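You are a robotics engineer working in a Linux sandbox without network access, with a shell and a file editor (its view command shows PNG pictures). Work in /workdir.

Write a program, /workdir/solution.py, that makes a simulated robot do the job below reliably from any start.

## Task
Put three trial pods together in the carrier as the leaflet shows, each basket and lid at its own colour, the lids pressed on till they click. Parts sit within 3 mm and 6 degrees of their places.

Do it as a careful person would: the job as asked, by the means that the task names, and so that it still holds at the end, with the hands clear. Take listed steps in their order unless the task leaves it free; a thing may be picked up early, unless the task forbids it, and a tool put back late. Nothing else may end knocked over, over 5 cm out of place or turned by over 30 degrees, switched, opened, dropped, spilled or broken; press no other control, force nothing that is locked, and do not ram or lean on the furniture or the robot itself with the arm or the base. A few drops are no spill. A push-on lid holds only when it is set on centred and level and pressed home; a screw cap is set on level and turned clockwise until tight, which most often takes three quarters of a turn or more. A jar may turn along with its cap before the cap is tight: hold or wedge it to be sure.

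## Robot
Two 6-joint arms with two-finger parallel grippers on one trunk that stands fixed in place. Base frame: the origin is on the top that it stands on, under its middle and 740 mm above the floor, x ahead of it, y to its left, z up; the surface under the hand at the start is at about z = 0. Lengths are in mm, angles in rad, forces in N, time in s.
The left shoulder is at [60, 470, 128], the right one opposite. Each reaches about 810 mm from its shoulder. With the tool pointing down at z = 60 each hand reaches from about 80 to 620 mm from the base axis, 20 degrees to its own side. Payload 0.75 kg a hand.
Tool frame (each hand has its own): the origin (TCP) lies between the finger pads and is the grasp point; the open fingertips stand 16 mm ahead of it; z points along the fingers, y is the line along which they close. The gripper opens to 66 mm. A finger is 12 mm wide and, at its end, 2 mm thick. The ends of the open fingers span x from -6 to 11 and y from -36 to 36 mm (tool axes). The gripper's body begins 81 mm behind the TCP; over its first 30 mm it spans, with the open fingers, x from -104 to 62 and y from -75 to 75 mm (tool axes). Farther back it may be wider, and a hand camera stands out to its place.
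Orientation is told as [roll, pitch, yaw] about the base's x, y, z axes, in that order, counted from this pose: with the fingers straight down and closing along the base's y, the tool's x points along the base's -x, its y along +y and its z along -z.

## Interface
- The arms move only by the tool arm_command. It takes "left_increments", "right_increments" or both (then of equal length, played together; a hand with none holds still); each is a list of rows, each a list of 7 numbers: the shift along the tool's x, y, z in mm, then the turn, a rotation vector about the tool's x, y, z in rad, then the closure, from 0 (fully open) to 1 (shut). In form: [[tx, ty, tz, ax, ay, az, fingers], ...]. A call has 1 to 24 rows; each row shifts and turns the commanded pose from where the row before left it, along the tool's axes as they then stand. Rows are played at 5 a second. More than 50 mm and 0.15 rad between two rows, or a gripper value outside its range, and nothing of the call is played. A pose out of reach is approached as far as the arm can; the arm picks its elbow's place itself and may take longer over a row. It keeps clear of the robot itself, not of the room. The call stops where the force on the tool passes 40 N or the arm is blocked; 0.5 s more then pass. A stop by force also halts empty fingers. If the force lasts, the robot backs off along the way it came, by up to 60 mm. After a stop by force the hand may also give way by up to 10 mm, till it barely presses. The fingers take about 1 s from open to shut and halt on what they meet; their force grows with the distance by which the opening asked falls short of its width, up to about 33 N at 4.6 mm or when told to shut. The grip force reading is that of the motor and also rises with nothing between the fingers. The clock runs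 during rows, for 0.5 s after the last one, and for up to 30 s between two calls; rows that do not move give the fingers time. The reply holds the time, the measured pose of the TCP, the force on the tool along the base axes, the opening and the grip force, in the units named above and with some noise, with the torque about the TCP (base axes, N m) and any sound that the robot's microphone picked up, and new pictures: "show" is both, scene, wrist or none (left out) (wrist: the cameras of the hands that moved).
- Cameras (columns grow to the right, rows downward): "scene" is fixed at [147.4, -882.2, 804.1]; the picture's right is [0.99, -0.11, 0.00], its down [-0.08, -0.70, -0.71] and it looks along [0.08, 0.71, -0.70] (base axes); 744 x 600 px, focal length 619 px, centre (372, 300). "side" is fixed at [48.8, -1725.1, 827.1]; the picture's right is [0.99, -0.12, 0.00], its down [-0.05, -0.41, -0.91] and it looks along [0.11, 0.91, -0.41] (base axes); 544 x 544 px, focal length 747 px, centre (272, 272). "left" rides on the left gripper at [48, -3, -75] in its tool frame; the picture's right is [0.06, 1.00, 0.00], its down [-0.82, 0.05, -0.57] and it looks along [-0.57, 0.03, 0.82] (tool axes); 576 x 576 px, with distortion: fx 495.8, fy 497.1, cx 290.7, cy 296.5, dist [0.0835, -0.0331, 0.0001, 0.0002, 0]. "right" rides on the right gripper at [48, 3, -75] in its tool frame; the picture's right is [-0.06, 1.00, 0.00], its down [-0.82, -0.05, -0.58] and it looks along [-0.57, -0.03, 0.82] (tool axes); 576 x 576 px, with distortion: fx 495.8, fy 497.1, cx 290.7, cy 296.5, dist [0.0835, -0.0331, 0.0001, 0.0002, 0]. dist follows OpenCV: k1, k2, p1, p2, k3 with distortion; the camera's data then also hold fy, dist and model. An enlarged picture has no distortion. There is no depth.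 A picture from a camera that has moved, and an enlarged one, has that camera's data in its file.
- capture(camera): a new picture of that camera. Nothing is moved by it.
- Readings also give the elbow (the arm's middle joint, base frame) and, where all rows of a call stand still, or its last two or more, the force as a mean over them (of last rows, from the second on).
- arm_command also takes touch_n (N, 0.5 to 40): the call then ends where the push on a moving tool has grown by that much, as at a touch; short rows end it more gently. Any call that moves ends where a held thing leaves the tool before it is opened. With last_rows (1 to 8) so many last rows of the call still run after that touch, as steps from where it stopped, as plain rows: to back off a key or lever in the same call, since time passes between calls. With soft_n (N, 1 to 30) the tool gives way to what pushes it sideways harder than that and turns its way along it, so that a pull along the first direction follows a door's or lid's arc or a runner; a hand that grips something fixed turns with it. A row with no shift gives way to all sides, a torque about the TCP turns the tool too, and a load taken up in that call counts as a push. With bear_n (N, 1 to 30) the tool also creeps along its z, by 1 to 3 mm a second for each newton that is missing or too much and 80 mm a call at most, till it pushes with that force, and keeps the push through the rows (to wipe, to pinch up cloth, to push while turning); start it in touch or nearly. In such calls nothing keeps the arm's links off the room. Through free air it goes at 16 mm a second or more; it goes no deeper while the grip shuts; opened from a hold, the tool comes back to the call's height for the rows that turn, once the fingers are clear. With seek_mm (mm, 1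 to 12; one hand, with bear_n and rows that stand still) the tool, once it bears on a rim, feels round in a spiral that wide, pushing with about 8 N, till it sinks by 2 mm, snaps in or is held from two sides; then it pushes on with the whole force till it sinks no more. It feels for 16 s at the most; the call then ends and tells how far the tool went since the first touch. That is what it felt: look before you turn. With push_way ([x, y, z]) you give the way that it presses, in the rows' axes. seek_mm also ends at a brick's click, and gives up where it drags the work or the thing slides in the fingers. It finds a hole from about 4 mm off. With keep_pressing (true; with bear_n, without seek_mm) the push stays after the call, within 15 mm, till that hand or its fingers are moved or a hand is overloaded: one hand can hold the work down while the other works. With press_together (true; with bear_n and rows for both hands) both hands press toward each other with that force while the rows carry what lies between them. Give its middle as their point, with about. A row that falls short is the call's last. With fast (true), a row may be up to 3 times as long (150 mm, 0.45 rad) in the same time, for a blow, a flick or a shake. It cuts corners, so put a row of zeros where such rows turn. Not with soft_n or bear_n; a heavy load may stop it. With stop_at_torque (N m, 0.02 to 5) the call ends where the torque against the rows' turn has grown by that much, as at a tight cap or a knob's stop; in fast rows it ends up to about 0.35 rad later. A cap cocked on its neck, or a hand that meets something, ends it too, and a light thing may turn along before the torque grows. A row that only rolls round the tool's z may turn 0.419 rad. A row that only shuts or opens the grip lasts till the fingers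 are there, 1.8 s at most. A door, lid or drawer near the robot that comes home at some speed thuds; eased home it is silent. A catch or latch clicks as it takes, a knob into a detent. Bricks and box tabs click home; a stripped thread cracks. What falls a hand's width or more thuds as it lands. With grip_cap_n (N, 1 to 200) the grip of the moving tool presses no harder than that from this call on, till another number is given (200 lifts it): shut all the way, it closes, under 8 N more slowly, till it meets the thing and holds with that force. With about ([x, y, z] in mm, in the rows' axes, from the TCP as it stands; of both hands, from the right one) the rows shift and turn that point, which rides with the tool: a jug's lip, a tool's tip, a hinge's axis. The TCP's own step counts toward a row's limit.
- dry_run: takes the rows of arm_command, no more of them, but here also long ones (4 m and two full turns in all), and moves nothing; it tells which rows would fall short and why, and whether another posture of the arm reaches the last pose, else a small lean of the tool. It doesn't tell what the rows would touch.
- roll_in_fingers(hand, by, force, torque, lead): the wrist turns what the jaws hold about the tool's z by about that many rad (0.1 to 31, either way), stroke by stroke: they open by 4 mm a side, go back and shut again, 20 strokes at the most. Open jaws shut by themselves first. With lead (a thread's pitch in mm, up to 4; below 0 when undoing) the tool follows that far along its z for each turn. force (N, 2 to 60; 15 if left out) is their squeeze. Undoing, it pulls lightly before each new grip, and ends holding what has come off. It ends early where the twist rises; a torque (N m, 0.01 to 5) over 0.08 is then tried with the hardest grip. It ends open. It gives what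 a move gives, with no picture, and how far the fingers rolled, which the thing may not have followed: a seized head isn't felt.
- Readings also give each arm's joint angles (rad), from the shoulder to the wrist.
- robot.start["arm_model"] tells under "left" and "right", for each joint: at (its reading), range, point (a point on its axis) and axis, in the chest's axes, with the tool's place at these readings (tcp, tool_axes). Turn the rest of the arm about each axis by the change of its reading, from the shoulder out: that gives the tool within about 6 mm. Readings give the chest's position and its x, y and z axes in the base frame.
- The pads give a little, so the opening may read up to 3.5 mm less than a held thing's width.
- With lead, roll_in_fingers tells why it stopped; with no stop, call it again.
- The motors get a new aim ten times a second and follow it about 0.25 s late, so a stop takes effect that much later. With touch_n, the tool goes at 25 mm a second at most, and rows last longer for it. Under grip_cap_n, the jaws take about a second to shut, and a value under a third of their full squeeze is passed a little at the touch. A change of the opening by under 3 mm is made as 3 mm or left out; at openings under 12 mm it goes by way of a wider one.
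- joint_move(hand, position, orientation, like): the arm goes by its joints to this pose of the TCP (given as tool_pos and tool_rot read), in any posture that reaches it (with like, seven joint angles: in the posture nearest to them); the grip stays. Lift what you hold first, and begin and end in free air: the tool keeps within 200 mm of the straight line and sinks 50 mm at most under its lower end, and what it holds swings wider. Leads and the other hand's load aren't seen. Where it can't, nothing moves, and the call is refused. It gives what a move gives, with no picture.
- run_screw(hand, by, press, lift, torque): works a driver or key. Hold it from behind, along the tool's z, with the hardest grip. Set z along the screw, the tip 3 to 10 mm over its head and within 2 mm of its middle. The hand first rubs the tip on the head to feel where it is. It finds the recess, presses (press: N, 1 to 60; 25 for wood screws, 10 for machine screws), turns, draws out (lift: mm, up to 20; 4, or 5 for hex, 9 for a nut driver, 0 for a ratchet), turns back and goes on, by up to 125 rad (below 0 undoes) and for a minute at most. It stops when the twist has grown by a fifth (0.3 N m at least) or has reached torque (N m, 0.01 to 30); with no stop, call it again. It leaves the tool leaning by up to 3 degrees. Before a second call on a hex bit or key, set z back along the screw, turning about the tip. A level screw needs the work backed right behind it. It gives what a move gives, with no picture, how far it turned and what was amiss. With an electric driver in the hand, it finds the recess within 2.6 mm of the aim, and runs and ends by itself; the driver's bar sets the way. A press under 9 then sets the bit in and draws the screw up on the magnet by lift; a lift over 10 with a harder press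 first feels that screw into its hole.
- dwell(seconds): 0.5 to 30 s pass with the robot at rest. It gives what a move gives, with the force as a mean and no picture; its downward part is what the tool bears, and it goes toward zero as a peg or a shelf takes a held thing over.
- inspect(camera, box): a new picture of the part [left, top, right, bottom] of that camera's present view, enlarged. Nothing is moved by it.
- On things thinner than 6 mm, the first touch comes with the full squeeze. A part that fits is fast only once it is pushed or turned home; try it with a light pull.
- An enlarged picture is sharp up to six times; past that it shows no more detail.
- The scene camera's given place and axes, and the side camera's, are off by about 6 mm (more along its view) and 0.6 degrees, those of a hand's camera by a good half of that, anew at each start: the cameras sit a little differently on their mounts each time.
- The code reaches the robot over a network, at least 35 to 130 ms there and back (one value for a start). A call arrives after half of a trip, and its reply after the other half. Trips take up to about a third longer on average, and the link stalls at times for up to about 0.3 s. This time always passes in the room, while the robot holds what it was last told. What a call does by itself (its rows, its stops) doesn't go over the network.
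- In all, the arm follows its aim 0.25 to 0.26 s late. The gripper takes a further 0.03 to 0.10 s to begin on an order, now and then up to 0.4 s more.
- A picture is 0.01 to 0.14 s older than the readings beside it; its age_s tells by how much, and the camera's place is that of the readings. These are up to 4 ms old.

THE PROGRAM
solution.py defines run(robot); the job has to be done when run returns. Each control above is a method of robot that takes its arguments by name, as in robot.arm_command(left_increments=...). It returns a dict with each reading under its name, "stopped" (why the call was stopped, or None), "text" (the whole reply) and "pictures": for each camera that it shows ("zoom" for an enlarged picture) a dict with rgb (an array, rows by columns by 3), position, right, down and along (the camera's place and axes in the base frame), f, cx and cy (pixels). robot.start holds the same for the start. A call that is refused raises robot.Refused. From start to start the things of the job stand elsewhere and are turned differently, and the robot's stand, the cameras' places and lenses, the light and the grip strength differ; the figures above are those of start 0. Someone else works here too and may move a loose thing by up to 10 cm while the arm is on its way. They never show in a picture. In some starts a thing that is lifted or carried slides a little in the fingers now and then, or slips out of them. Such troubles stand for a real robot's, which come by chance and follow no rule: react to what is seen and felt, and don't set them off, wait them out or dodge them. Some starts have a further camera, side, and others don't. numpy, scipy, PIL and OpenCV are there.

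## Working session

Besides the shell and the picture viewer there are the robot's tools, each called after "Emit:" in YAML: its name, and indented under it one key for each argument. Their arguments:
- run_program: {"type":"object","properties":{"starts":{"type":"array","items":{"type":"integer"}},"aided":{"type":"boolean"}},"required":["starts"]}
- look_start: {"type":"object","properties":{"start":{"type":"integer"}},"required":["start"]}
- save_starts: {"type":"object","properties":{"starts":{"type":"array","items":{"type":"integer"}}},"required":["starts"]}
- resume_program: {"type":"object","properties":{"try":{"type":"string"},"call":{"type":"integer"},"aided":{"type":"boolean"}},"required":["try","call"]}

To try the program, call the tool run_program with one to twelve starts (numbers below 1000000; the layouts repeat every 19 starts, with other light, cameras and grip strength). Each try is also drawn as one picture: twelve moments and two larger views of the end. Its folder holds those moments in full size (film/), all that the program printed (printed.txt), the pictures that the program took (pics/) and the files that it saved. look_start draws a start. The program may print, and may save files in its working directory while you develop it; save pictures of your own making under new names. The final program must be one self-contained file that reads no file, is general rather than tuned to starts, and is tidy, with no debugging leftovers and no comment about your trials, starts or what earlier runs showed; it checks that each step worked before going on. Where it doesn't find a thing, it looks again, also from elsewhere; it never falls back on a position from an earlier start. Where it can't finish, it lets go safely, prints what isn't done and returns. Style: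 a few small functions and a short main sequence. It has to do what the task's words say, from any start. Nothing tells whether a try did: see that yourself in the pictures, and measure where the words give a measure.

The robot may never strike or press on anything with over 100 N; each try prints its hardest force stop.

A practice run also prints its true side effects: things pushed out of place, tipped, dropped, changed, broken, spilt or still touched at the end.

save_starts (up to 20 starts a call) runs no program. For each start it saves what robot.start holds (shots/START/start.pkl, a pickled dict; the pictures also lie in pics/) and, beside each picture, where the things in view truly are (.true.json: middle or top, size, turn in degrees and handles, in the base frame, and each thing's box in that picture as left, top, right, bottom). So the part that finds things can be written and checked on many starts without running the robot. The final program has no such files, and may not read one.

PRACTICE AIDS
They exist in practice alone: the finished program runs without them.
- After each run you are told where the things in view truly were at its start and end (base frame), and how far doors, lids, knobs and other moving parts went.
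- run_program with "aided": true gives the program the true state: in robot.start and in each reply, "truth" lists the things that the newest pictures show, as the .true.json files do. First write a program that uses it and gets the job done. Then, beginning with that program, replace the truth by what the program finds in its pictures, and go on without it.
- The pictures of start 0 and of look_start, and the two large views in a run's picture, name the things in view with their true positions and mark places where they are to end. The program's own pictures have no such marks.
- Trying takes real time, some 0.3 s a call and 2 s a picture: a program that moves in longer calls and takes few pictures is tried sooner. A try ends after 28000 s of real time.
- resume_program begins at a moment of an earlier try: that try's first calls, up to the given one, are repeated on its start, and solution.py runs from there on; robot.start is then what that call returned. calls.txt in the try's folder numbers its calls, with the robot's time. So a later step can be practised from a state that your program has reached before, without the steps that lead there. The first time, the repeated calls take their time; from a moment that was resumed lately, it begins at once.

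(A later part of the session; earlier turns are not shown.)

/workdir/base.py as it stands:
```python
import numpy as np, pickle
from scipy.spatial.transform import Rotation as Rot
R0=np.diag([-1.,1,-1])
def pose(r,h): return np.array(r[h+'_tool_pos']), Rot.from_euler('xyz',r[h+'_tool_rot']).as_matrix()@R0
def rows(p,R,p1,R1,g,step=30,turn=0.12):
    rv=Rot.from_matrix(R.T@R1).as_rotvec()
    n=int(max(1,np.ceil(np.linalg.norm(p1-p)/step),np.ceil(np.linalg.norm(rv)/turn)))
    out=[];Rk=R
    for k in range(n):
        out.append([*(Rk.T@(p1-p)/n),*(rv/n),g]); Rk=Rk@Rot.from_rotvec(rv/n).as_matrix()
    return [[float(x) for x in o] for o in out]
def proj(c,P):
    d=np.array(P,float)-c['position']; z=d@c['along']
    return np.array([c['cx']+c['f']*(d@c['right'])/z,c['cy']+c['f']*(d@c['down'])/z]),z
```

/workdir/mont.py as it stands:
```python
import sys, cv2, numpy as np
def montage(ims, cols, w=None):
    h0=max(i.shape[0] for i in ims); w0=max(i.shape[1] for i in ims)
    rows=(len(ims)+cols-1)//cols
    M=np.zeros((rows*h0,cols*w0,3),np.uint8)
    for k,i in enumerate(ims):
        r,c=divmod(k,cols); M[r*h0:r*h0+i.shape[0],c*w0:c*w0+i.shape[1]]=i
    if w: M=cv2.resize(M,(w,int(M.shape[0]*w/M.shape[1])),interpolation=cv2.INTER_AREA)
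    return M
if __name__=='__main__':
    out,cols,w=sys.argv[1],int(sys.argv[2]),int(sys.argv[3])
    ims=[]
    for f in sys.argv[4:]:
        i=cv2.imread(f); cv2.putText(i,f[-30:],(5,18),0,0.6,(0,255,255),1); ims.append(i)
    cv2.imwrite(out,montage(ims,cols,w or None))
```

View /workdir/tmp/a.png

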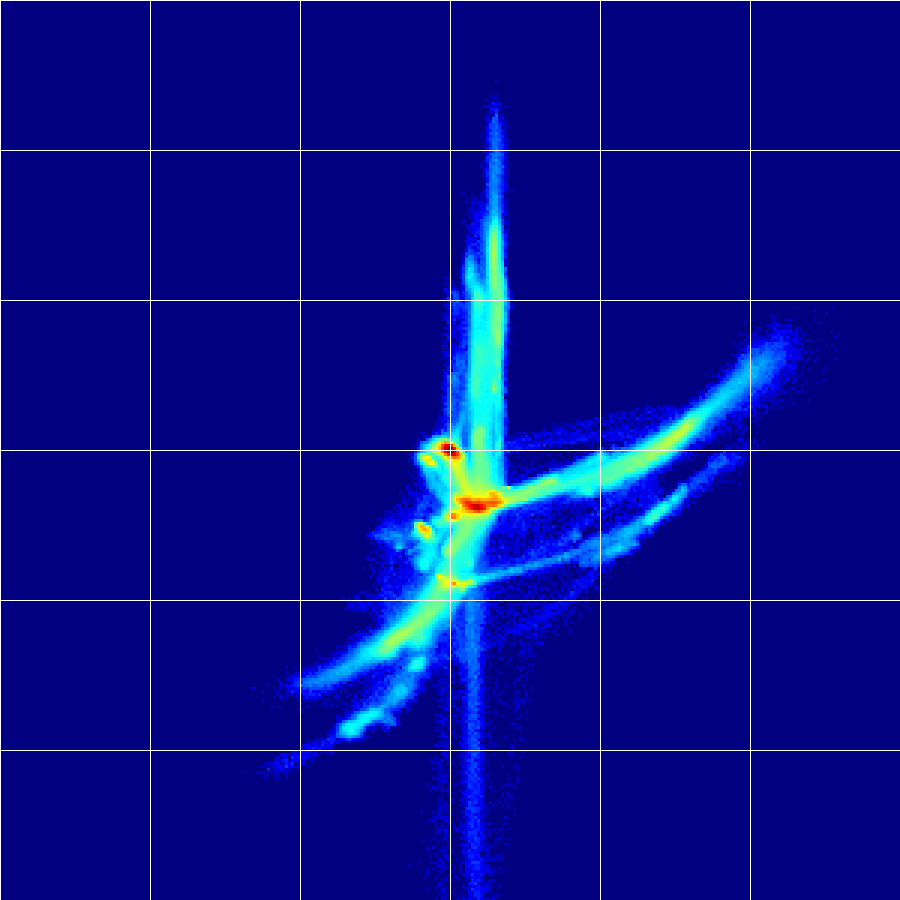

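```bash
cd /workdir; python3 - <<'E'
import pickle,numpy as np
for s in (1,13):
    L=pickle.load(open(f'runs/004_start{s}/log.pkl','rb'))['log']
    for l in L[4:21]:
        r=l['r'];h=l['hand']
        print(l['cmd'][0],(np.array(r[h+'_tool_pos'])-l['cmd'][0]).round(1),r[h+'_tool_rot'],r[h+'_joint angles'],r[h+'_mean force'])
E
cat base.py > solution.py; cat >> solution.py <<'E'
def run(robot):
    r=robot.start; log=[]
    cmd={h:pose(r,h) for h in ('left','right')}
    def go(h,p,e=(0,0,0),g=0,show=True,tag=''):
        p=np.array(p,float);R=Rot.from_euler('xyz',e).as_matrix()@R0
        rs=rows(*cmd[h],p,R,g,step=40)+[[0,0,0,0,0,0,g]]*2
        while rs:
            r=robot.arm_command(**{h+'_increments':rs[:24]},show='wrist' if show and len(rs)<=24 else 'none'); rs=rs[24:]
        cmd[h]=(p,R)
        if r['stopped'] or np.linalg.norm(p-r[h+'_tool_pos'])>15: print(tag,h,p,e,r[h+'_tool_pos'],r[h+'_tool_rot'],r['stopped'])
        if show: log.append(dict(hand=h,cmd=(p,R),r=r,tag=tag))
    go('right',(290,-450,290),show=False)
    for x,y in [(330,100),(160,100),(160,250),(330,300)]: go('left',(x,y,280),(0,0.3,0),tag='survey')
    go('left',(290,450,290),show=False)
    for x,y in [(330,-450),(330,-270),(330,-90),(160,-90),(160,-270)]: go('right',(x,y,280),(0,0.3,0),tag='survey')
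    go('right',(290,-450,290),show=False)
    r=robot.capture(camera='scene'); log.append(dict(hand='scene',r=r,tag='scene'))
    pickle.dump(dict(start=robot.start,log=log),open('log.pkl','wb'))
E
```

```text
[288. -55. 260.] [-0.7 -1.8  3.6] [0.0, -0.003, -0.004] [1.07, 0.457, 0.0, 0.799, -0.003, 1.883, 1.072] [-3.16, -6.42, -3.88]
[328. -55. 160.] [ 0.6 -0.5  7.6] [0.009, -0.007, -0.004] [0.997, 0.482, 0.0, 1.086, -0.002, 1.564, 0.998] [0.58, 0.7, 2.21]
[328. -55. 110.] [ 1.3 -0.3  7.4] [0.007, -0.007, -0.004] [0.995, 0.499, 0.0, 1.225, -0.002, 1.407, 0.998] [0.31, 0.57, 1.54]
[328. -55.  80.] [2.  0.5 7.8] [0.009, -0.007, -0.004] [0.995, 0.525, 0.0, 1.283, -0.002, 1.325, 0.998] [0.56, 0.56, 1.64]
[338. -55.  80.] [-1.  -2.   2.5] [0.002, -0.002, -0.002] [0.981, 0.541, 0.0, 1.272, 0.0, 1.326, 0.981] [-3.54, -5.05, -1.0]
[328. -55.  80.] [ 0.9 -1.  -3.1] [-0.009, 0.004, 0.002] [0.995, 0.541, 0.0, 1.292, -0.002, 1.318, 0.993] [2.74, 4.56, 0.52]
[328. -45.  80.] [ 0.5 -3.1  2.4] [0.0, -0.002, 0.0] [1.005, 0.553, 0.0, 1.253, 0.0, 1.335, 1.005] [-3.14, -5.32, -0.91]
[328. -55.  80.] [-0.1 -0.1 -7.6] [-0.016, 0.008, -0.002] [0.998, 0.553, 0.0, 1.286, 0.0, 1.319, 0.998] [3.8, 5.67, -0.37]
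[328. -65.  80.] [-0.3 -1.3 -7.1] [-0.014, 0.008, -0.002] [0.986, 0.52, 0.0, 1.344, 0.0, 1.295, 0.986] [4.28, 6.24, -0.49]
[328. -55.  80.] [ 0.  -4.5  1.7] [-0.002, -0.001, 0.0] [0.993, 0.52, 0.0, 1.312, 0.0, 1.311, 0.991] [-2.98, -4.13, -0.78]
[318. -55.  80.] [ 0.4 -1.  -2.1] [-0.007, 0.003, 0.002] [1.014, 0.52, 0.0, 1.325, 0.0, 1.306, 1.011] [2.55, 3.49, 0.59]
[328. -55.  80.] [-0.6 -3.   2.4] [0.0, -0.002, -0.004] [0.995, 0.52, 0.0, 1.309, 0.0, 1.311, 0.998] [-3.44, -4.78, -0.7]
[328. -55. 110.] [ -0.9  -3.1 -10.4] [-0.018, 0.011, -0.002] [0.997, 0.52, 0.0, 1.251, 0.0, 1.391, 0.997] [-1.01, -0.91, -2.04]
[ 328. -140.  110.] [ 0.   0.2 -3.9] [-0.009, 0.007, -0.002] [0.888, 0.288, 0.0, 1.597, 0.0, 1.269, 0.888] [3.75, 4.3, -0.3]
[ 328. -140.   80.] [0.8 1.1 7.1] [0.009, -0.007, 0.0] [0.888, 0.298, 0.0, 1.649, 0.002, 1.183, 0.887] [0.62, 0.93, 1.89]
[ 278. -140.  110.] [ 2.1  0.8 -3.2] [-0.004, 0.001, 0.002] [0.983, 0.195, 0.0, 1.73, 0.0, 1.22, 0.981] [2.71, 4.25, -0.3]
[278. -55. 110.] [-0.5 -3.5  2. ] [-0.001, 0.0, 0.002] [1.086, 0.407, 0.0, 1.395, 0.0, 1.34, 1.082] [-2.47, -4.68, -1.05]
[232.   2. 260.] [-0.7  0.9  4.2] [0.011, -0.012, -0.007] [1.227, 0.679, 0.0, 0.407, -0.009, 2.042, 1.229] [-1.1, -4.14, -1.81]
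[272.   2. 160.] [-0.8  2.1 -1.1] [-0.003, -0.005, -0.004] [1.154, 0.606, 0.0, 0.904, -0.007, 1.632, 1.157] [2.23, 4.69, 1.57]
[272.   2. 110.] [-0.6  1.4  0.2] [0.0, -0.008, -0.002] [1.154, 0.604, 0.0, 1.072, -0.007, 1.463, 1.154] [0.86, 2.22, 1.25]
[272.   2.  80.] [-0.1  2.   5.5] [0.009, -0.012, -0.002] [1.154, 0.614, 0.0, 1.138, -0.007, 1.379, 1.154] [-0.41, 0.42, 1.69]
[282.   2.  80.] [ 0.5 -0.8  2.6] [0.004, -0.009, -0.004] [1.133, 0.628, 0.0, 1.122, -0.005, 1.384, 1.136] [-2.53, -5.41, -0.55]
[272.   2.  80.] [ 2.1  0.  -1.4] [-0.005, -0.005, 0.0] [1.147, 0.628, 0.0, 1.136, -0.005, 1.381, 1.148] [2.13, 4.28, 0.86]
[272.  12.  80.] [ 1.6 -1.4  2.4] [0.004, -0.009, -0.002] [1.155, 0.649, 0.0, 1.086, -0.005, 1.401, 1.157] [-2.61, -6.01, -0.37]
[272.   2.  80.] [-1.   0.4 -9.7] [-0.017, 0.002, -0.002] [1.154, 0.642, 0.0, 1.14, -0.005, 1.377, 1.154] [3.17, 7.25, -0.5]
[272.  -8.  80.] [-0.2  0.3 -9.6] [-0.017, 0.0, -0.002] [1.143, 0.606, 0.0, 1.203, -0.005, 1.349, 1.145] [3.12, 7.11, -0.38]
[272.   2.  80.] [ 2.5 -2.   1.7] [0.004, -0.009, -0.002] [1.145, 0.611, 0.0, 1.154, -0.005, 1.37, 1.147] [-2.1, -5.24, -0.53]
[262.   2.  80.] [ 1.8 -1.1 -3.2] [-0.007, -0.003, -0.002] [1.164, 0.611, 0.0, 1.171, -0.005, 1.365, 1.166] [1.98, 4.04, 0.47]
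[272.   2.  80.] [ 0.2 -0.4  2.3] [0.004, -0.009, -0.004] [1.15, 0.613, 0.0, 1.15, -0.005, 1.374, 1.154] [-2.43, -5.5, -0.51]
[272.   2. 110.] [-0.3 -1.3 -7.7] [-0.016, 0.0, -0.003] [1.15, 0.614, 0.0, 1.08, -0.005, 1.463, 1.154] [-0.63, -1.24, -1.51]
[272. -83. 110.] [ 0.6  1.1 -4.2] [-0.012, 0.0, -0.003] [1.072, 0.344, 0.0, 1.513, -0.005, 1.295, 1.075] [2.79, 4.74, -0.14]
[272. -83.  80.] [0.6 0.8 5.9] [0.011, -0.012, -0.002] [1.072, 0.347, 0.0, 1.58, -0.005, 1.201, 1.075] [0.05, 0.08, 1.41]
[222. -83. 110.] [ 0.3  2.7 -3.8] [-0.003, -0.003, 0.0] [1.178, 0.272, 0.0, 1.621, -0.003, 1.251, 1.178] [1.65, 4.82, -0.78]
[222.   2. 110.] [ 0.5 -0.1  1.9] [0.005, -0.007, 0.0] [1.241, 0.522, 0.0, 1.206, -0.003, 1.407, 1.243] [-1.81, -4.7, -0.88]
```

Emit:
run_program:
  starts: [0,4]
  aided: true

```text
start 0: the program ran to its end; ended at 24 s after 13 calls; force stops 0; side effects: none; picture: runs/005_start0/film.png
truly, at the start (base frame, mm): empty pod cup middle [249.0, 83.0, 22.0], turned -6.0 degrees; teal filter basket middle [420.0, -407.0, 21.0], turned 126.0 degrees; empty pod cup middle [337.0, 173.0, 22.0], turned -41.0 degrees; brown filter basket middle [392.0, -541.0, 21.0], turned -172.0 degrees; empty pod cup middle [515.0, 258.0, 22.0], turned 177.0 degrees; blue filter basket middle [294.0, -342.0, 21.0], turned 45.0 degrees; teal pod lid middle [129.0, -118.0, 8.0], turned 9.0 degrees; brown pod lid middle [245.0, -17.0, 8.0], turned 9.0 degrees; blue pod lid middle [227.0, -101.0, 8.0], turned 156.0 degrees; pod leaflet middle [619.0, -116.0, 133.0], turned -76.0 degrees
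truly, at the end (base frame, mm): empty pod cup middle [249.0, 83.0, 22.0], turned -6.0 degrees; teal filter basket middle [420.0, -407.0, 21.0], turned 126.0 degrees; empty pod cup middle [337.0, 173.0, 22.0], turned -41.0 degrees; brown filter basket middle [392.0, -541.0, 21.0], turned -172.0 degrees; empty pod cup middle [515.0, 258.0, 22.0], turned 177.0 degrees; blue filter basket middle [294.0, -342.0, 21.0], turned 45.0 degrees; teal pod lid middle [129.0, -118.0, 8.0], turned 9.0 degrees; brown pod lid middle [245.0, -17.0, 8.0], turned 9.0 degrees; blue pod lid middle [227.0, -101.0, 8.0], turned 156.0 degrees
survey right [330. -90. 280.] (0, 0.3, 0) [329.3, -106.7, 281.3] [0.002, 0.297, 0.0] None
survey right [160. -90. 280.] (0, 0.3, 0) [161.1, -104.3, 275.0] [-0.012, 0.295, -0.002] None
survey right [ 160. -270.  280.] (0, 0.3, 0) [160.6, -286.2, 277.0] [0.009, 0.294, 0.002] None
 right [ 290. -450.  290.] (0, 0, 0) [285.4, -469.0, 284.7] [0.021, 0.005, -0.005] None

start 4: the program ran to its end; ended at 24 s after 13 calls; force stops 0; side effects: none; picture: runs/005_start4/film.png
truly, at the start (base frame, mm): empty pod cup middle [177.0, 159.0, 22.0], turned 147.0 degrees; teal filter basket middle [304.0, -257.0, 21.0], turned 75.0 degrees; empty pod cup middle [337.0, -55.0, 22.0], turned 141.0 degrees; brown filter basket middle [362.0, -410.0, 21.0], turned -163.0 degrees; empty pod cup middle [285.0, 230.0, 22.0], turned 62.0 degrees; blue filter basket middle [126.0, -242.0, 21.0], turned -176.0 degrees; teal pod lid middle [37.0, -173.0, 8.0], turned 80.0 degrees; brown pod lid middle [116.0, 64.0, 8.0], turned -17.0 degrees; blue pod lid middle [55.0, -96.0, 8.0], turned 5.0 degrees; pod leaflet middle [508.0, -74.0, 133.0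], turned -89.0 degrees
truly, at the end (base frame, mm): empty pod cup middle [177.0, 159.0, 22.0], turned 147.0 degrees; teal filter basket middle [304.0, -257.0, 21.0], turned 75.0 degrees; empty pod cup middle [337.0, -55.0, 22.0], turned 141.0 degrees; brown filter basket middle [362.0, -410.0, 21.0], turned -163.0 degrees; empty pod cup middle [285.0, 230.0, 22.0], turned 62.0 degrees; blue filter basket middle [126.0, -242.0, 21.0], turned -176.0 degrees; teal pod lid middle [37.0, -173.0, 8.0], turned 80.0 degrees; brown pod lid middle [116.0, 64.0, 8.0], turned -17.0 degrees; blue pod lid middle [55.0, -96.0, 8.0], turned 5.0 degrees
 right [ 290. -450.  290.] (0, 0, 0) [282.8, -462.6, 283.1] [0.017, 0.005, -0.003] None
```

```bash
cd /workdir; python3 - <<'E'
import pickle,cv2,numpy as np
from mont import montage
L=pickle.load(open('runs/005_start4/log.pkl','rb'))['log']
cv2.imwrite('tmp/a.png',montage([cv2.resize(l['r']['pictures'][l['hand']]['rgb'][:,:,::-1],(576,576)) for l in L],5,1800))
E
```

```text
(no output)
```

View /workdir/tmp/a.png

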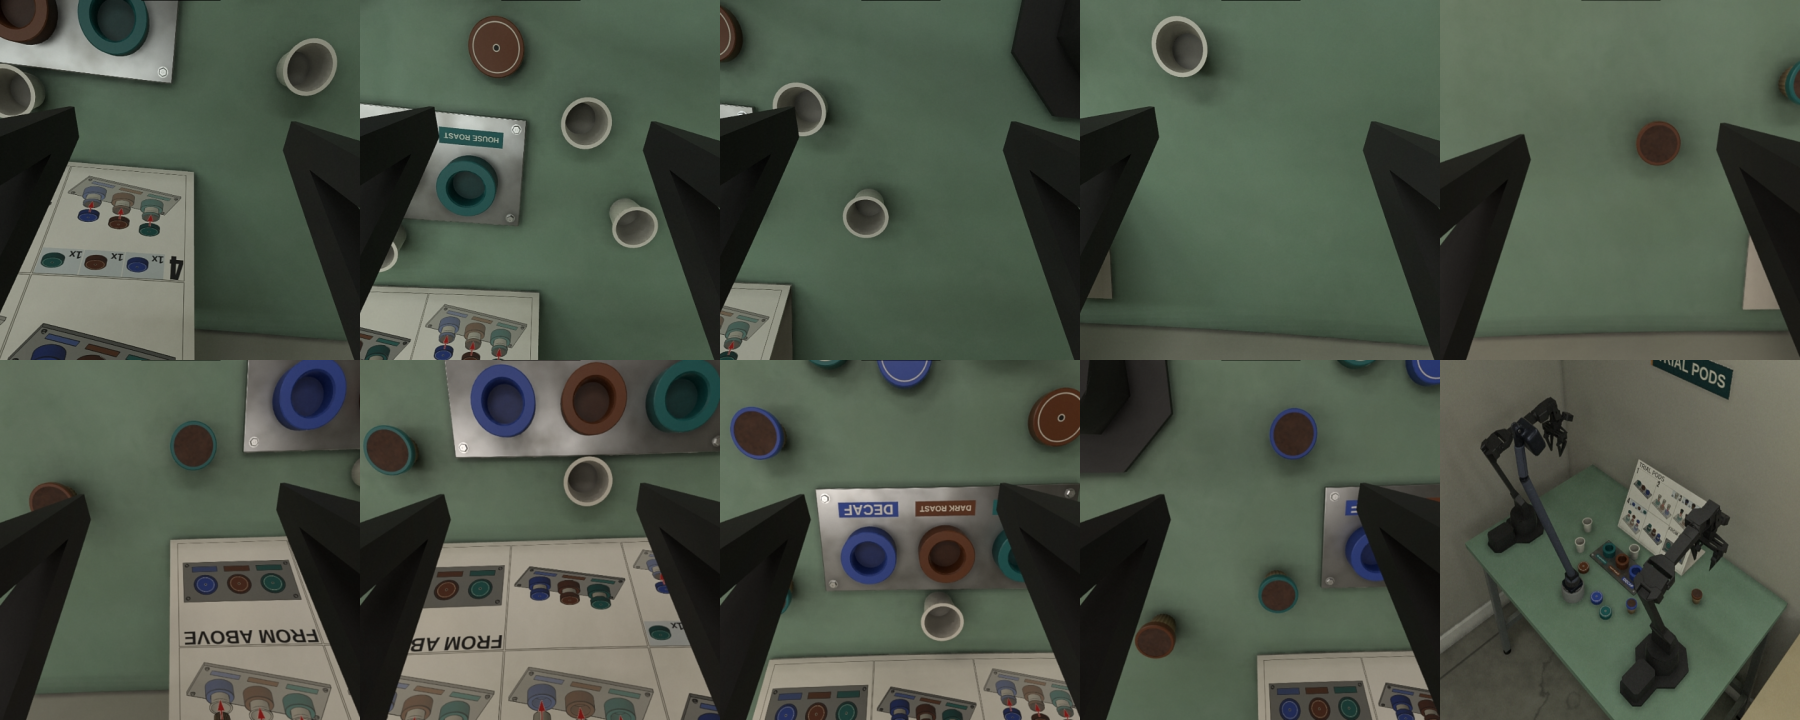

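```bash
cd /workdir; python3 - <<'E'
import pickle,numpy as np,cv2
from base import *
np.set_printoptions(precision=3,suppress=True,linewidth=200)
for h in ('left','right'):
    P=[];Rs=[];tips=[]
    for s in range(19):
        st=pickle.load(open(f'shots/{s}/start.pkl','rb'));c=st['pictures'][h]
        p,R=pose(st,h); P.append(R.T@(c['position']-p)); Rs.append(R.T@np.c_[c['right'],c['down'],c['along']])
        if s<4: print(c['f'],c['fy'],c['cx'],c['cy'],c['dist'])
    print(h,np.mean(P,0),np.std(P,0));print(np.mean(Rs,0),np.std(Rs,0).max())
from mont import montage
ims=[]
for s in (1,2,6,8):
    st=pickle.load(open(f'shots/{s}/start.pkl','rb'))
    for h in ('left','right'):
        im=st['pictures'][h]['rgb'][:,:,::-1]
        g=((im/255.)**0.6*255).astype(np.uint8)
        for x0 in (80,430): ims.append(cv2.resize(g[170:290,x0:x0+100],None,fx=2.5,fy=2.5,interpolation=cv2.INTER_CUBIC))
cv2.imwrite('tmp/a.png',montage(ims,8))
E
```

```text
495.8 497.1 290.7 296.5 [ 0.084 -0.033  0.     0.     0.   ]
495.8 497.1 290.7 296.5 [ 0.084 -0.033  0.     0.     0.   ]
495.8 497.1 290.7 296.5 [ 0.084 -0.033  0.     0.     0.   ]
495.8 497.1 290.7 296.5 [ 0.084 -0.033  0.     0.     0.   ]
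left [ 47.744  -2.943 -74.707] [1.043 0.818 0.136]
[[ 0.06  -0.817 -0.574]
 [ 0.998  0.049  0.034]
 [ 0.    -0.575  0.818]] 0.0012654802408155945
495.8 497.1 290.7 296.5 [ 0.084 -0.033  0.     0.     0.   ]
495.8 497.1 290.7 296.5 [ 0.084 -0.033  0.     0.     0.   ]
495.8 497.1 290.7 296.5 [ 0.084 -0.033  0.     0.     0.   ]
495.8 497.1 290.7 296.5 [ 0.084 -0.033  0.     0.     0.   ]
right [ 47.842   2.923 -75.22 ] [0.546 0.518 0.23 ]
[[-0.06  -0.817 -0.574]
 [ 0.998 -0.049 -0.035]
 [ 0.    -0.575  0.818]] 0.0012032289273144643
```

View /workdir/tmp/a.png

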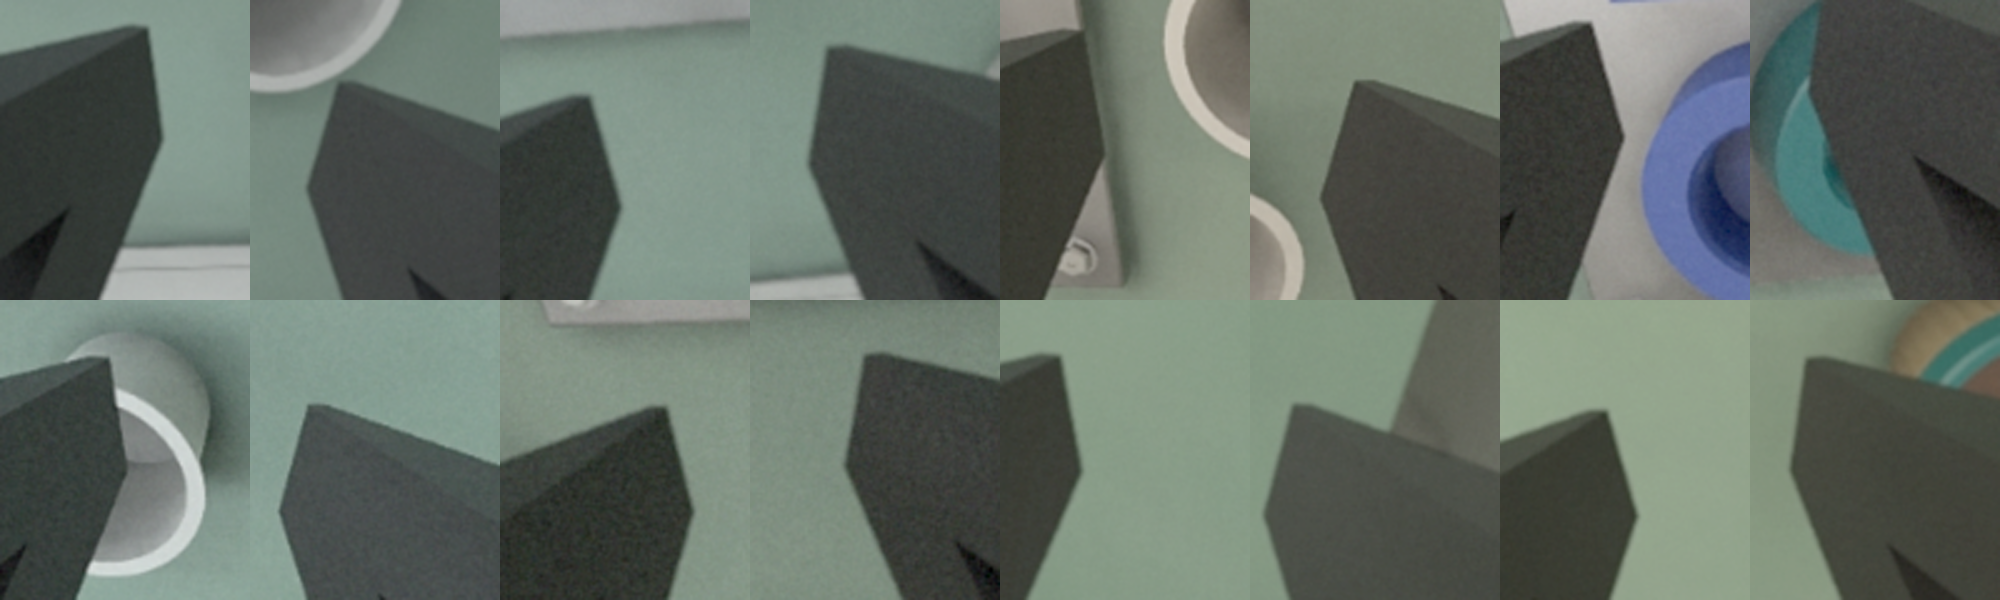

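```bash
cd /workdir; cat > vis0.py <<'E'
import numpy as np, cv2
from scipy.spatial.transform import Rotation as Rot
from scipy.ndimage import gaussian_filter1d, maximum_filter
np.set_printoptions(precision=2,suppress=True,linewidth=200)
R0=np.diag([-1.,1,-1])
def T(R,p):
    M=np.eye(4);M[:3,:3]=R;M[:3,3]=p;return M
def nudge(d): return T(Rot.from_rotvec(d[3:]).as_matrix(),d[:3])
def app(M,P): return P@M[:3,:3].T+M[:3,3]
inv=np.linalg.inv
def ortho(R): return Rot.from_matrix(R).as_matrix()
COL=('teal','brown','blue')
TOP=dict(cup=45,basket=41,lid=16,socket=38)
# radius, top, bottom, channel
EDGES=dict(cup=[[25,45,43,'dim'],[21.1,45,45,'bright']],
 basket=[[24,40.3,31.5,'fade'],[20.3,41,41,'tint']],
 lid=[[23.4,16,16,'line'],[28,15.3,0.3,'fade'],[3.0,16,16,'line']],
 socket=[[33,37.3,8,'fade'],[20.5,36.5,36.5,'bright']])
class View:
    def __init__(s,pic,mask=None):
        s.pose=T(ortho(np.c_[pic['right'],pic['down'],pic['along']]),pic['position'])
        s.f=np.array([pic['f'],pic.get('fy',pic['f'])]);s.c=np.array([pic['cx'],pic['cy']])-0.5
        s.k=pic.get('dist',np.zeros(5))
        rgb=pic['rgb'].astype(np.float32); s.rgb=rgb
        L=np.log(cv2.GaussianBlur(rgb,(0,0),1.2)+4)
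        green=L[...,1]-(L[...,0]+L[...,2])/2; warm=L[...,2]-L[...,0]
        tab=(green>0.12)&(green<0.27)&(abs(warm)<0.25)&(L[...,1]>3.9)
        s.cast=np.median(warm[tab]) if tab.mean()>0.03 else 0.
        s.green=green; s.cool=warm-s.cast; s.L=L
        s.light=rgb.mean(2); s.tint=rgb[...,2]-rgb[...,0]*np.float32(np.exp(s.cast))
        s.free=np.ones(s.light.shape,np.float32) if mask is None else mask
    def px(s,P):
        xy=P[...,:2]/np.maximum(P[...,2:],1); r2=np.minimum((xy**2).sum(-1,keepdims=True),1.2)
        return s.c+s.f*xy*(1+s.k[0]*r2+s.k[1]*r2**2)
def sample(img,uv): return cv2.remap(img,uv.astype(np.float32),None,cv2.INTER_LINEAR)
def fingers(v,hand,width=66):
    m=np.ones((576,576),np.float32)
    o=0 if hand=='right' else 1
    for poly in ([(0,235),(150,170),(175,260),(85,576),(0,576)],[(576,205),(425,160),(405,245),(530,576),(576,576)]):
        p=np.array(poly)
        if o: p[:,0]=576-p[:,0]+5
        cv2.fillPoly(m,[p],0)
    return m
def classes(v):
    g,t=v.green,v.cool
    ramp=lambda x,a,b:np.clip((x-a)/(b-a),0,1).astype(np.float32)
    cool=ramp(t,0.15,0.35)
    C=dict(teal=cool*ramp(g,0.02,0.12),blue=cool*ramp(g,0.1,0),brown=ramp(t,-0.2,-0.35)*ramp(g,0.12,0.04))
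    plain=ramp(abs(t+0.04),0.35,0.22)
    C['table']=plain*ramp(g,0.09,0.13);C['grey']=plain*ramp(g,0.13,0.09)
    C['light']=v.L.mean(2).astype(np.float32)
    return C
def detect(v,pose=None,step=1.5):
    pose=v.pose if pose is None else pose
    C=classes(v); out=[]
    xs=np.arange(-80,700,step);ys=np.arange(-720,620,step)
    r=np.hypot(*np.mgrid[-30:31,-30:31])*step
    for kinds,z in ((('lid',),16),(('cup','basket','socket'),41)):
        G=np.stack([*np.meshgrid(xs,ys,indexing='ij'),np.full((len(xs),len(ys)),z)],-1)
        uv=v.px(app(inv(pose),G)); ok=sample(v.free,uv)
        ok*=np.linalg.norm(G[...,:2]-pose[:2,3],axis=-1)<1.6*(pose[2,3]-z)
        if ok.max()==0: continue
        I,J=np.nonzero(ok); sl=np.s_[max(I.min()-20,0):I.max()+20,max(J.min()-20,0):J.max()+20]
        G,uv,ok=G[sl],uv[sl],ok[sl]
        W={k:sample(c,uv)*ok for k,c in C.items()}
        def ring(a,r0,r1):
            k=((r>=r0)&(r<r1)).astype(np.float32);k/=k.sum()
            return cv2.filter2D(a,-1,k,borderType=cv2.BORDER_CONSTANT)
        def m(n,r0,r1): return ring(W[n],r0,r1)/np.maximum(ring(ok,r0,r1),0.05)
        S={}
        if 'lid' in kinds:
            for c in COL:
                S['lid',c]=np.minimum.reduce([m(c,6,20),m(c,20,27)+0.25,np.clip((m('light',0,4.5)-m('light',6,12))*8,0,1),m('table',31,38)+0.4])-0.3*m(c,29,34)
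        else:
            for c in COL:
                S['basket',c]=np.minimum.reduce([m('brown',0,18),m(c,20.5,24)+0.2,m('table',26,32)+0.35,1.3-abs(m('light',0,4.5)-m('light',6,12))*8])-0.3*m(c,25,29)-0.3*(1-m(c,20.5,24))
                S['socket',c]=np.minimum.reduce([m(c,23,32),m('grey',35,42)+0.4,np.clip((m('light',23,31)-m('light',15,20))*8,0,1)])-0.3*m(c,34,40)
            S['cup',None]=np.minimum.reduce([m('grey',0,24),m('table',27,33)+0.35,np.clip((m('light',21,25)-np.maximum(m('light',14,19),m('light',27,31)))*5,0,1)])-0.3*m('grey',26,30)
        seen=ring(ok,0,28)
        for (kind,c),s in S.items():
            s=cv2.GaussianBlur(s*(seen>0.6),(0,0),1)
            for i,j in zip(*np.nonzero((s==maximum_filter(s,25))&(s>0.35))):
                out.append((float(s[i,j]),kind,c,G[i,j,:2],float(seen[i,j])))
    return sorted(out,key=lambda o:-o[0])
def outline(kind,M,n=72,E=None):
    """M: object->camera. points & outward dirs in object frame"""
    a=np.arange(n)*2*np.pi/n; d=np.c_[np.cos(a),np.sin(a),0*a]
    eye=inv(M)[:3,3]; out=[]
    for k,(r,z1,z0,ch) in enumerate((E or EDGES)[kind]):
        face=(d@eye-r)
        P=d*r; P[:,2]=np.where(face>0,z0,z1)
        keep=np.ones(n,bool) if r>5 else np.arange(n)%4==0
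        out.append((P[keep],d[keep],ch,k))
    return out
def edges(v,kind,col,M,reach,free=None,E=None):
    out=[]
    free=v.free if free is None else free
    sg=-1 if col=='brown' else 1
    for P,d,ch,k in outline(kind,M,E=E):
        uv=v.px(app(M,P)); tg=v.px(app(M,P+0.01*np.c_[-d[:,1],d[:,0],d[:,2]]))-uv
        n=np.c_[tg[:,1],-tg[:,0]]; n/=np.linalg.norm(n,axis=1,keepdims=True)
        n*=np.sign(((v.px(app(M,P+0.01*d))-uv)*n).sum(1))[:,None]
        t=np.arange(-reach-4,reach+4.01,0.5)
        pts=uv[:,None]+t[None,:,None]*n[:,None]
        img=v.tint if ch in('tint','fade') else v.light
        side=np.c_[-n[:,1],n[:,0]][:,None]
        prof=sum(sample(img,pts+o*side) for o in (-1.5,0,1.5))/3
        if ch=='line': resp=-gaussian_filter1d(prof,3,axis=1,order=2)*8
        else: resp=gaussian_filter1d(prof,2,axis=1,order=1)*2*dict(dim=-1,bright=1,tint=sg,fade=-sg)[ch]
        w=resp*np.exp(-0.5*(t/reach)**2); w[:,:8]=w[:,-8:]=-1
        i=np.clip(w.argmax(1),1,len(t)-2); r=np.arange(len(i))
        a,b,c=resp[r,i-1],resp[r,i],resp[r,i+1]
        off=t[i]+0.25*np.clip((a-c)/np.minimum(a-2*b+c,-1e-6),-2,2)
        hit=uv+off[:,None]*n
        vis=(sample(free,uv[None])[0]>0.99)&(sample(free,hit[None])[0]>0.99)
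        ok=vis&(b>1.5)&(b>=a-0.05*b)&(b>=c-0.05*b)
        out.append(dict(P=P[ok],hit=hit[ok],n=n[ok],k=np.full(ok.sum(),k),w=b[ok],vis=vis.sum()))
    return {q:(np.concatenate([o[q] for o in out]) if q!='vis' else sum(o[q] for o in out)) for q in out[0]}
def solve(res,x,sig,scale,it=4):
    """res(x)->pixels; prior x~N(0,sig)"""
    x=x.copy()
    for _ in range(it):
        r=res(x); J=np.stack([(res(x+1e-4*sig[i]*np.eye(len(x))[i])-r)/1e-4 for i in range(len(x))],1)
        w=1/(1+(r/scale)**2)/1.0**2
        H=J.T@(J*w[:,None])+np.eye(len(x))
        x-=sig*np.linalg.solve(H,J.T@(w*r)+x/sig)
    return x,res(x),inv(H)*np.outer(sig,sig)
def fit_one(v,kind,col,xy,pose,sig=(20,20,15,0.06,0.06),reaches=(10,6,3,2),E=None):
    M0=inv(pose)@T(np.eye(3),[*xy,TOP[kind]]); dn=T(np.eye(3),[0,0,-TOP[kind]])
    x=np.zeros(5);sig=np.array(sig,float)
    MM=lambda x:M0@nudge(np.r_[x,0])@dn
    for reach in reaches:
        e=edges(v,kind,col,MM(x),reach,E=E)
        if len(e['P'])<10: return None
        x,r,C=solve(lambda x:((v.px(app(MM(x),e['P']))-e['hit'])*e['n']).sum(1),x,sig,reach/4)
    return dict(x=x,M=MM(x),r=r,e=e,C=C,q=(abs(r)<0.8).sum()/e['vis'])
def draw(im,v,kind,M,col=(0,255,255),s=1):
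    for P,d,ch,k in outline(kind,M):
        for u in v.px(app(M,P)): cv2.circle(im,tuple(((u+0.5)*s*16-8).astype(int)),12,col,-1,cv2.LINE_AA,4)
E
cat > t1.py <<'E'
from vis0 import *
import pickle,sys,time
from mont import montage
ims=[]
for run in sys.argv[1:]:
    D=pickle.load(open(run+'/log.pkl','rb'))
    tr=D['start']['truth']
    for i,l in enumerate(D['log']):
        if l['tag']!='survey': continue
        h=l['hand'];v=View(l['r']['pictures'][h]);v.free=fingers(v,h)
        t0=time.time();ds=detect(v);t1=time.time()
        im=v.rgb[:,:,::-1].astype(np.uint8).copy()
        for s,kind,c,xy,seen in ds:
            f=fit_one(v,kind,c,xy,v.pose)
            if f is None: print(i,h,kind,c,'nofit');continue
            near=min(tr,key=lambda t:np.hypot(*(xy-t['centre'][:2])))
            print(i,h,kind,c,'%.2f seen %.2f'%(s,seen),xy,'q %.2f'%f['q'],'dz %.1f'%f['x'][2],np.degrees(f['x'][3:]),(xy-near['centre'][:2]) if kind!='socket' else '',near['name'] if kind!='socket' else '')
            draw(im,v,kind,f['M'])
        ims.append(im)
print(t1-t0)
cv2.imwrite('tmp/a.png',montage(ims,5,2000))
E
python3 t1.py runs/005_start4
```

```text
0 left cup None 0.93 seen 1.00 [287.5 226.5] q 0.99 dz 0.2 [-0.66 -0.24] [ 2.5 -3.5] empty pod cup
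0 left socket teal 0.91 seen 0.71 [251.5  40.5] q 0.43 dz -14.0 [-3.92  3.44]  
0 left cup None 0.59 seen 0.69 [326.5 -60. ] q 0.73 dz 0.4 [-1.97 -0.61] [-10.5  -5. ] empty pod cup
0 left lid brown 0.47 seen 0.98 [269.5 -46.5] q 0.11 dz -0.1 [-1.22 -1.86] [-67.5   8.5] empty pod cup
0 left lid teal 0.47 seen 0.67 [247.   10.5] q 0.11 dz 33.4 [-1.38 -0.6 ] [-90.   65.5] empty pod cup
0 left socket blue 0.44 seen 0.72 [631.  -46.5] q 0.20 dz -3.2 [-0.17  3.4 ]  
0 left lid teal 0.42 seen 0.98 [260.5  60. ] q 0.07 dz 12.3 [-0.27  0.18] [ 83.5 -99. ] empty pod cup
0 left socket blue 0.42 seen 0.67 [653.5 -37.5] q 0.46 dz -6.5 [-6.77  6.75]  
0 left lid brown 0.40 seen 0.68 [680.5  16.5] q 0.13 dz 9.2 [ 0.43 -1.39] [172.5  90.5] pod leaflet
0 left socket brown 0.38 seen 0.66 [259.  -40.5] q 0.12 dz 9.7 [-1.97  0.46]  
1 left lid brown 0.97 seen 1.00 [109.  63.] q 1.00 dz -12.6 [-0.6   0.61] [-7. -1.] brown pod lid
1 left cup None 0.94 seen 1.00 [173.5 154.5] q 1.00 dz -0.2 [-0.48  0.15] [-3.5 -4.5] empty pod cup
1 left socket teal 0.92 seen 0.67 [245.5  34.5] q 0.88 dz -18.9 [-2.62 -4.  ]  
1 left lid teal 0.58 seen 0.99 [280.  39.] q 0.10 dz -15.4 [-0.47  2.12] [-57.  94.] empty pod cup
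1 left basket brown 0.54 seen 1.00 [115.  69.] q 0.93 dz 16.9 [-2.61  1.43] [-1.  5.] brown pod lid
1 left lid teal 0.39 seen 0.76 [211.   43.5] q 0.18 dz -6.3 [-1.25 -0.33] [ 95.  -20.5] brown pod lid
2 left cup None 0.92 seen 1.00 [280.  220.5] q 0.99 dz 1.4 [-0.28  0.17] [-5.  -9.5] empty pod cup
2 left cup None 0.37 seen 0.79 [154. 414.] q 0.10 dz 2.4 [-0.02 -0.19] [-131.  184.] empty pod cup
3 left cup None 0.93 seen 1.00 [280.  226.5] q 1.00 dz 2.8 [-0.5  -0.33] [-5.  -3.5] empty pod cup
4 right basket brown 0.80 seen 1.00 [ 364. -417.] q 1.00 dz -14.6 [ 0.09 -1.01] [ 2. -7.] brown filter basket
5 right socket blue 0.91 seen 1.00 [ 269.5 -153. ] q 0.83 dz -26.6 [3.17 1.7 ]  
5 right basket teal 0.66 seen 1.00 [ 307.  -262.5] q 1.00 dz -11.6 [-0.82  0.94] [ 3.  -5.5] teal filter basket
5 right lid blue 0.45 seen 1.00 [ 292.  -136.5] q 0.06 dz 21.0 [1.29 1.03] [-45.  -81.5] empty pod cup
5 right lid brown 0.44 seen 1.00 [ 652.  -184.5] q 0.18 dz 4.3 [-3.87 -9.74] [ 144.  -110.5] pod leaflet
5 right lid brown 0.39 seen 1.00 [ 458.5 -208.5] q 0.13 dz -7.4 [2.33 8.35] [ -49.5 -134.5] pod leaflet
5 right lid brown 0.36 seen 1.00 [ 622. -192.] q 0.15 dz 22.3 [ 1.1  -1.17] [ 114. -118.] pod leaflet
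6 right cup None 0.90 seen 1.00 [343. -63.] q 1.00 dz -5.8 [-1.38  0.47] [ 6. -8.] empty pod cup
6 right socket teal 0.89 seen 1.00 [269.5  25.5] q 0.81 dz -27.5 [3.39 1.02]  
6 right socket blue 0.82 seen 1.00 [ 263.5 -142.5] q 0.56 dz -23.3 [-1.05  1.83]  
6 right socket brown 0.80 seen 1.00 [266.5 -57. ] q 0.60 dz -24.2 [1.18 1.56]  
6 right basket teal 0.70 seen 1.00 [ 302.5 -259.5] q 0.96 dz -10.2 [-1.73  0.39] [-1.5 -2.5] teal filter basket
6 right lid teal 0.47 seen 1.00 [293.5  40.5] q 0.06 dz 20.6 [2.35 0.22] [-43.5  95.5] empty pod cup
6 right lid brown 0.41 seen 0.91 [658. -72.] q 0.25 dz 9.0 [ 2.12 -7.12] [150.   2.] pod leaflet
6 right lid blue nofit
6 right lid blue 0.37 seen 1.00 [ 284.5 -136.5] q 0.07 dz 28.3 [-0.46  0.03] [-52.5 -81.5] empty pod cup
6 right socket brown 0.36 seen 0.68 [ 301. -279.] q 0.18 dz -58.5 [-2.96 -0.13]  
6 right lid brown 0.35 seen 0.67 [ 623.5 -285. ] q 0.19 dz 7.1 [ 0.37 -3.74] [ 115.5 -211. ] pod leaflet
7 right lid brown 0.97 seen 0.89 [125.5  51. ] q 0.94 dz -23.3 [-2.5  -0.16] [  9.5 -13. ] brown pod lid
7 right socket blue 0.90 seen 1.00 [ 254.5 -148.5] q 0.78 dz -23.8 [-2.82 -4.51]  
7 right cup None 0.90 seen 1.00 [338.5 -70.5] q 1.00 dz -7.6 [-1.19  0.34] [  1.5 -15.5] empty pod cup
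7 right socket brown 0.89 seen 1.00 [256.  -64.5] q 0.77 dz -26.4 [ 0.52 -3.98]  
7 right basket blue 0.82 seen 1.00 [ 124.  -244.5] q 0.94 dz -11.0 [-1.95  0.29] [-2.  -2.5] blue filter basket
7 right basket brown 0.57 seen 0.68 [125.5  49.5] q 0.18 dz -33.6 [-3.28  0.38] [  9.5 -14.5] brown pod lid
7 right lid blue 0.55 seen 1.00 [ 290.5 -153. ] q 0.04 dz -14.6 [-0.88  2.24] [-13.5 104. ] teal filter basket
7 right lid brown 0.47 seen 1.00 [284.5 -43.5] q 0.08 dz 6.7 [ 0.36 -0.12] [-52.5  11.5] empty pod cup
7 right lid blue 0.46 seen 0.85 [  82.  -100.5] q 0.05 dz -24.4 [-0.24 -0.41] [27.  -4.5] blue pod lid
7 right lid brown 0.41 seen 0.70 [499.  -91.5] q 0.34 dz -31.4 [-2.42 -1.3 ] [ -9.  -17.5] pod leaflet
7 right socket brown 0.40 seen 0.76 [131.5  46.5] q 0.55 dz -13.0 [-1.53  0.52]  
7 right lid brown 0.40 seen 1.00 [ 469.  -241.5] q 0.15 dz 32.1 [-3.78 -6.56] [165.   15.5] teal filter basket
7 right lid blue 0.36 seen 0.86 [ 490. -126.] q 0.41 dz -29.8 [-1.   -1.07] [-18. -52.] pod leaflet
8 right basket blue 0.77 seen 1.00 [ 130. -249.] q 1.00 dz -13.7 [-1.47  0.64] [ 4. -7.] blue filter basket
8 right basket teal 0.77 seen 1.00 [ 302.5 -270. ] q 0.97 dz -16.0 [-1.37 -0.45] [ -1.5 -13. ] teal filter basket
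8 right lid brown 0.46 seen 0.69 [ 361. -417.] q 0.08 dz 7.5 [-0.63 -1.98] [-1. -7.] brown filter basket
8 right lid brown 0.39 seen 0.67 [ 505.  -217.5] q 0.31 dz 35.5 [1.07 1.38] [  -3.  -143.5] pod leaflet
8 right lid teal 0.39 seen 0.70 [ 505.  -175.5] q 0.19 dz 36.0 [0.66 0.71] [  -3.  -101.5] pod leaflet
8 right lid brown 0.38 seen 1.00 [ 470.5 -220.5] q 0.16 dz 23.3 [-0.35 -6.98] [ -37.5 -146.5] pod leaflet
8 right lid blue 0.36 seen 0.66 [ 491.5 -111. ] q 0.22 dz -7.2 [ 1.53 -0.54] [-16.5 -37. ] pod leaflet
8 right lid blue 0.35 seen 0.66 [ 503.5 -258. ] q 0.23 dz 21.8 [-0.15 -0.86] [  -4.5 -184. ] pod leaflet
1.1055686473846436
```

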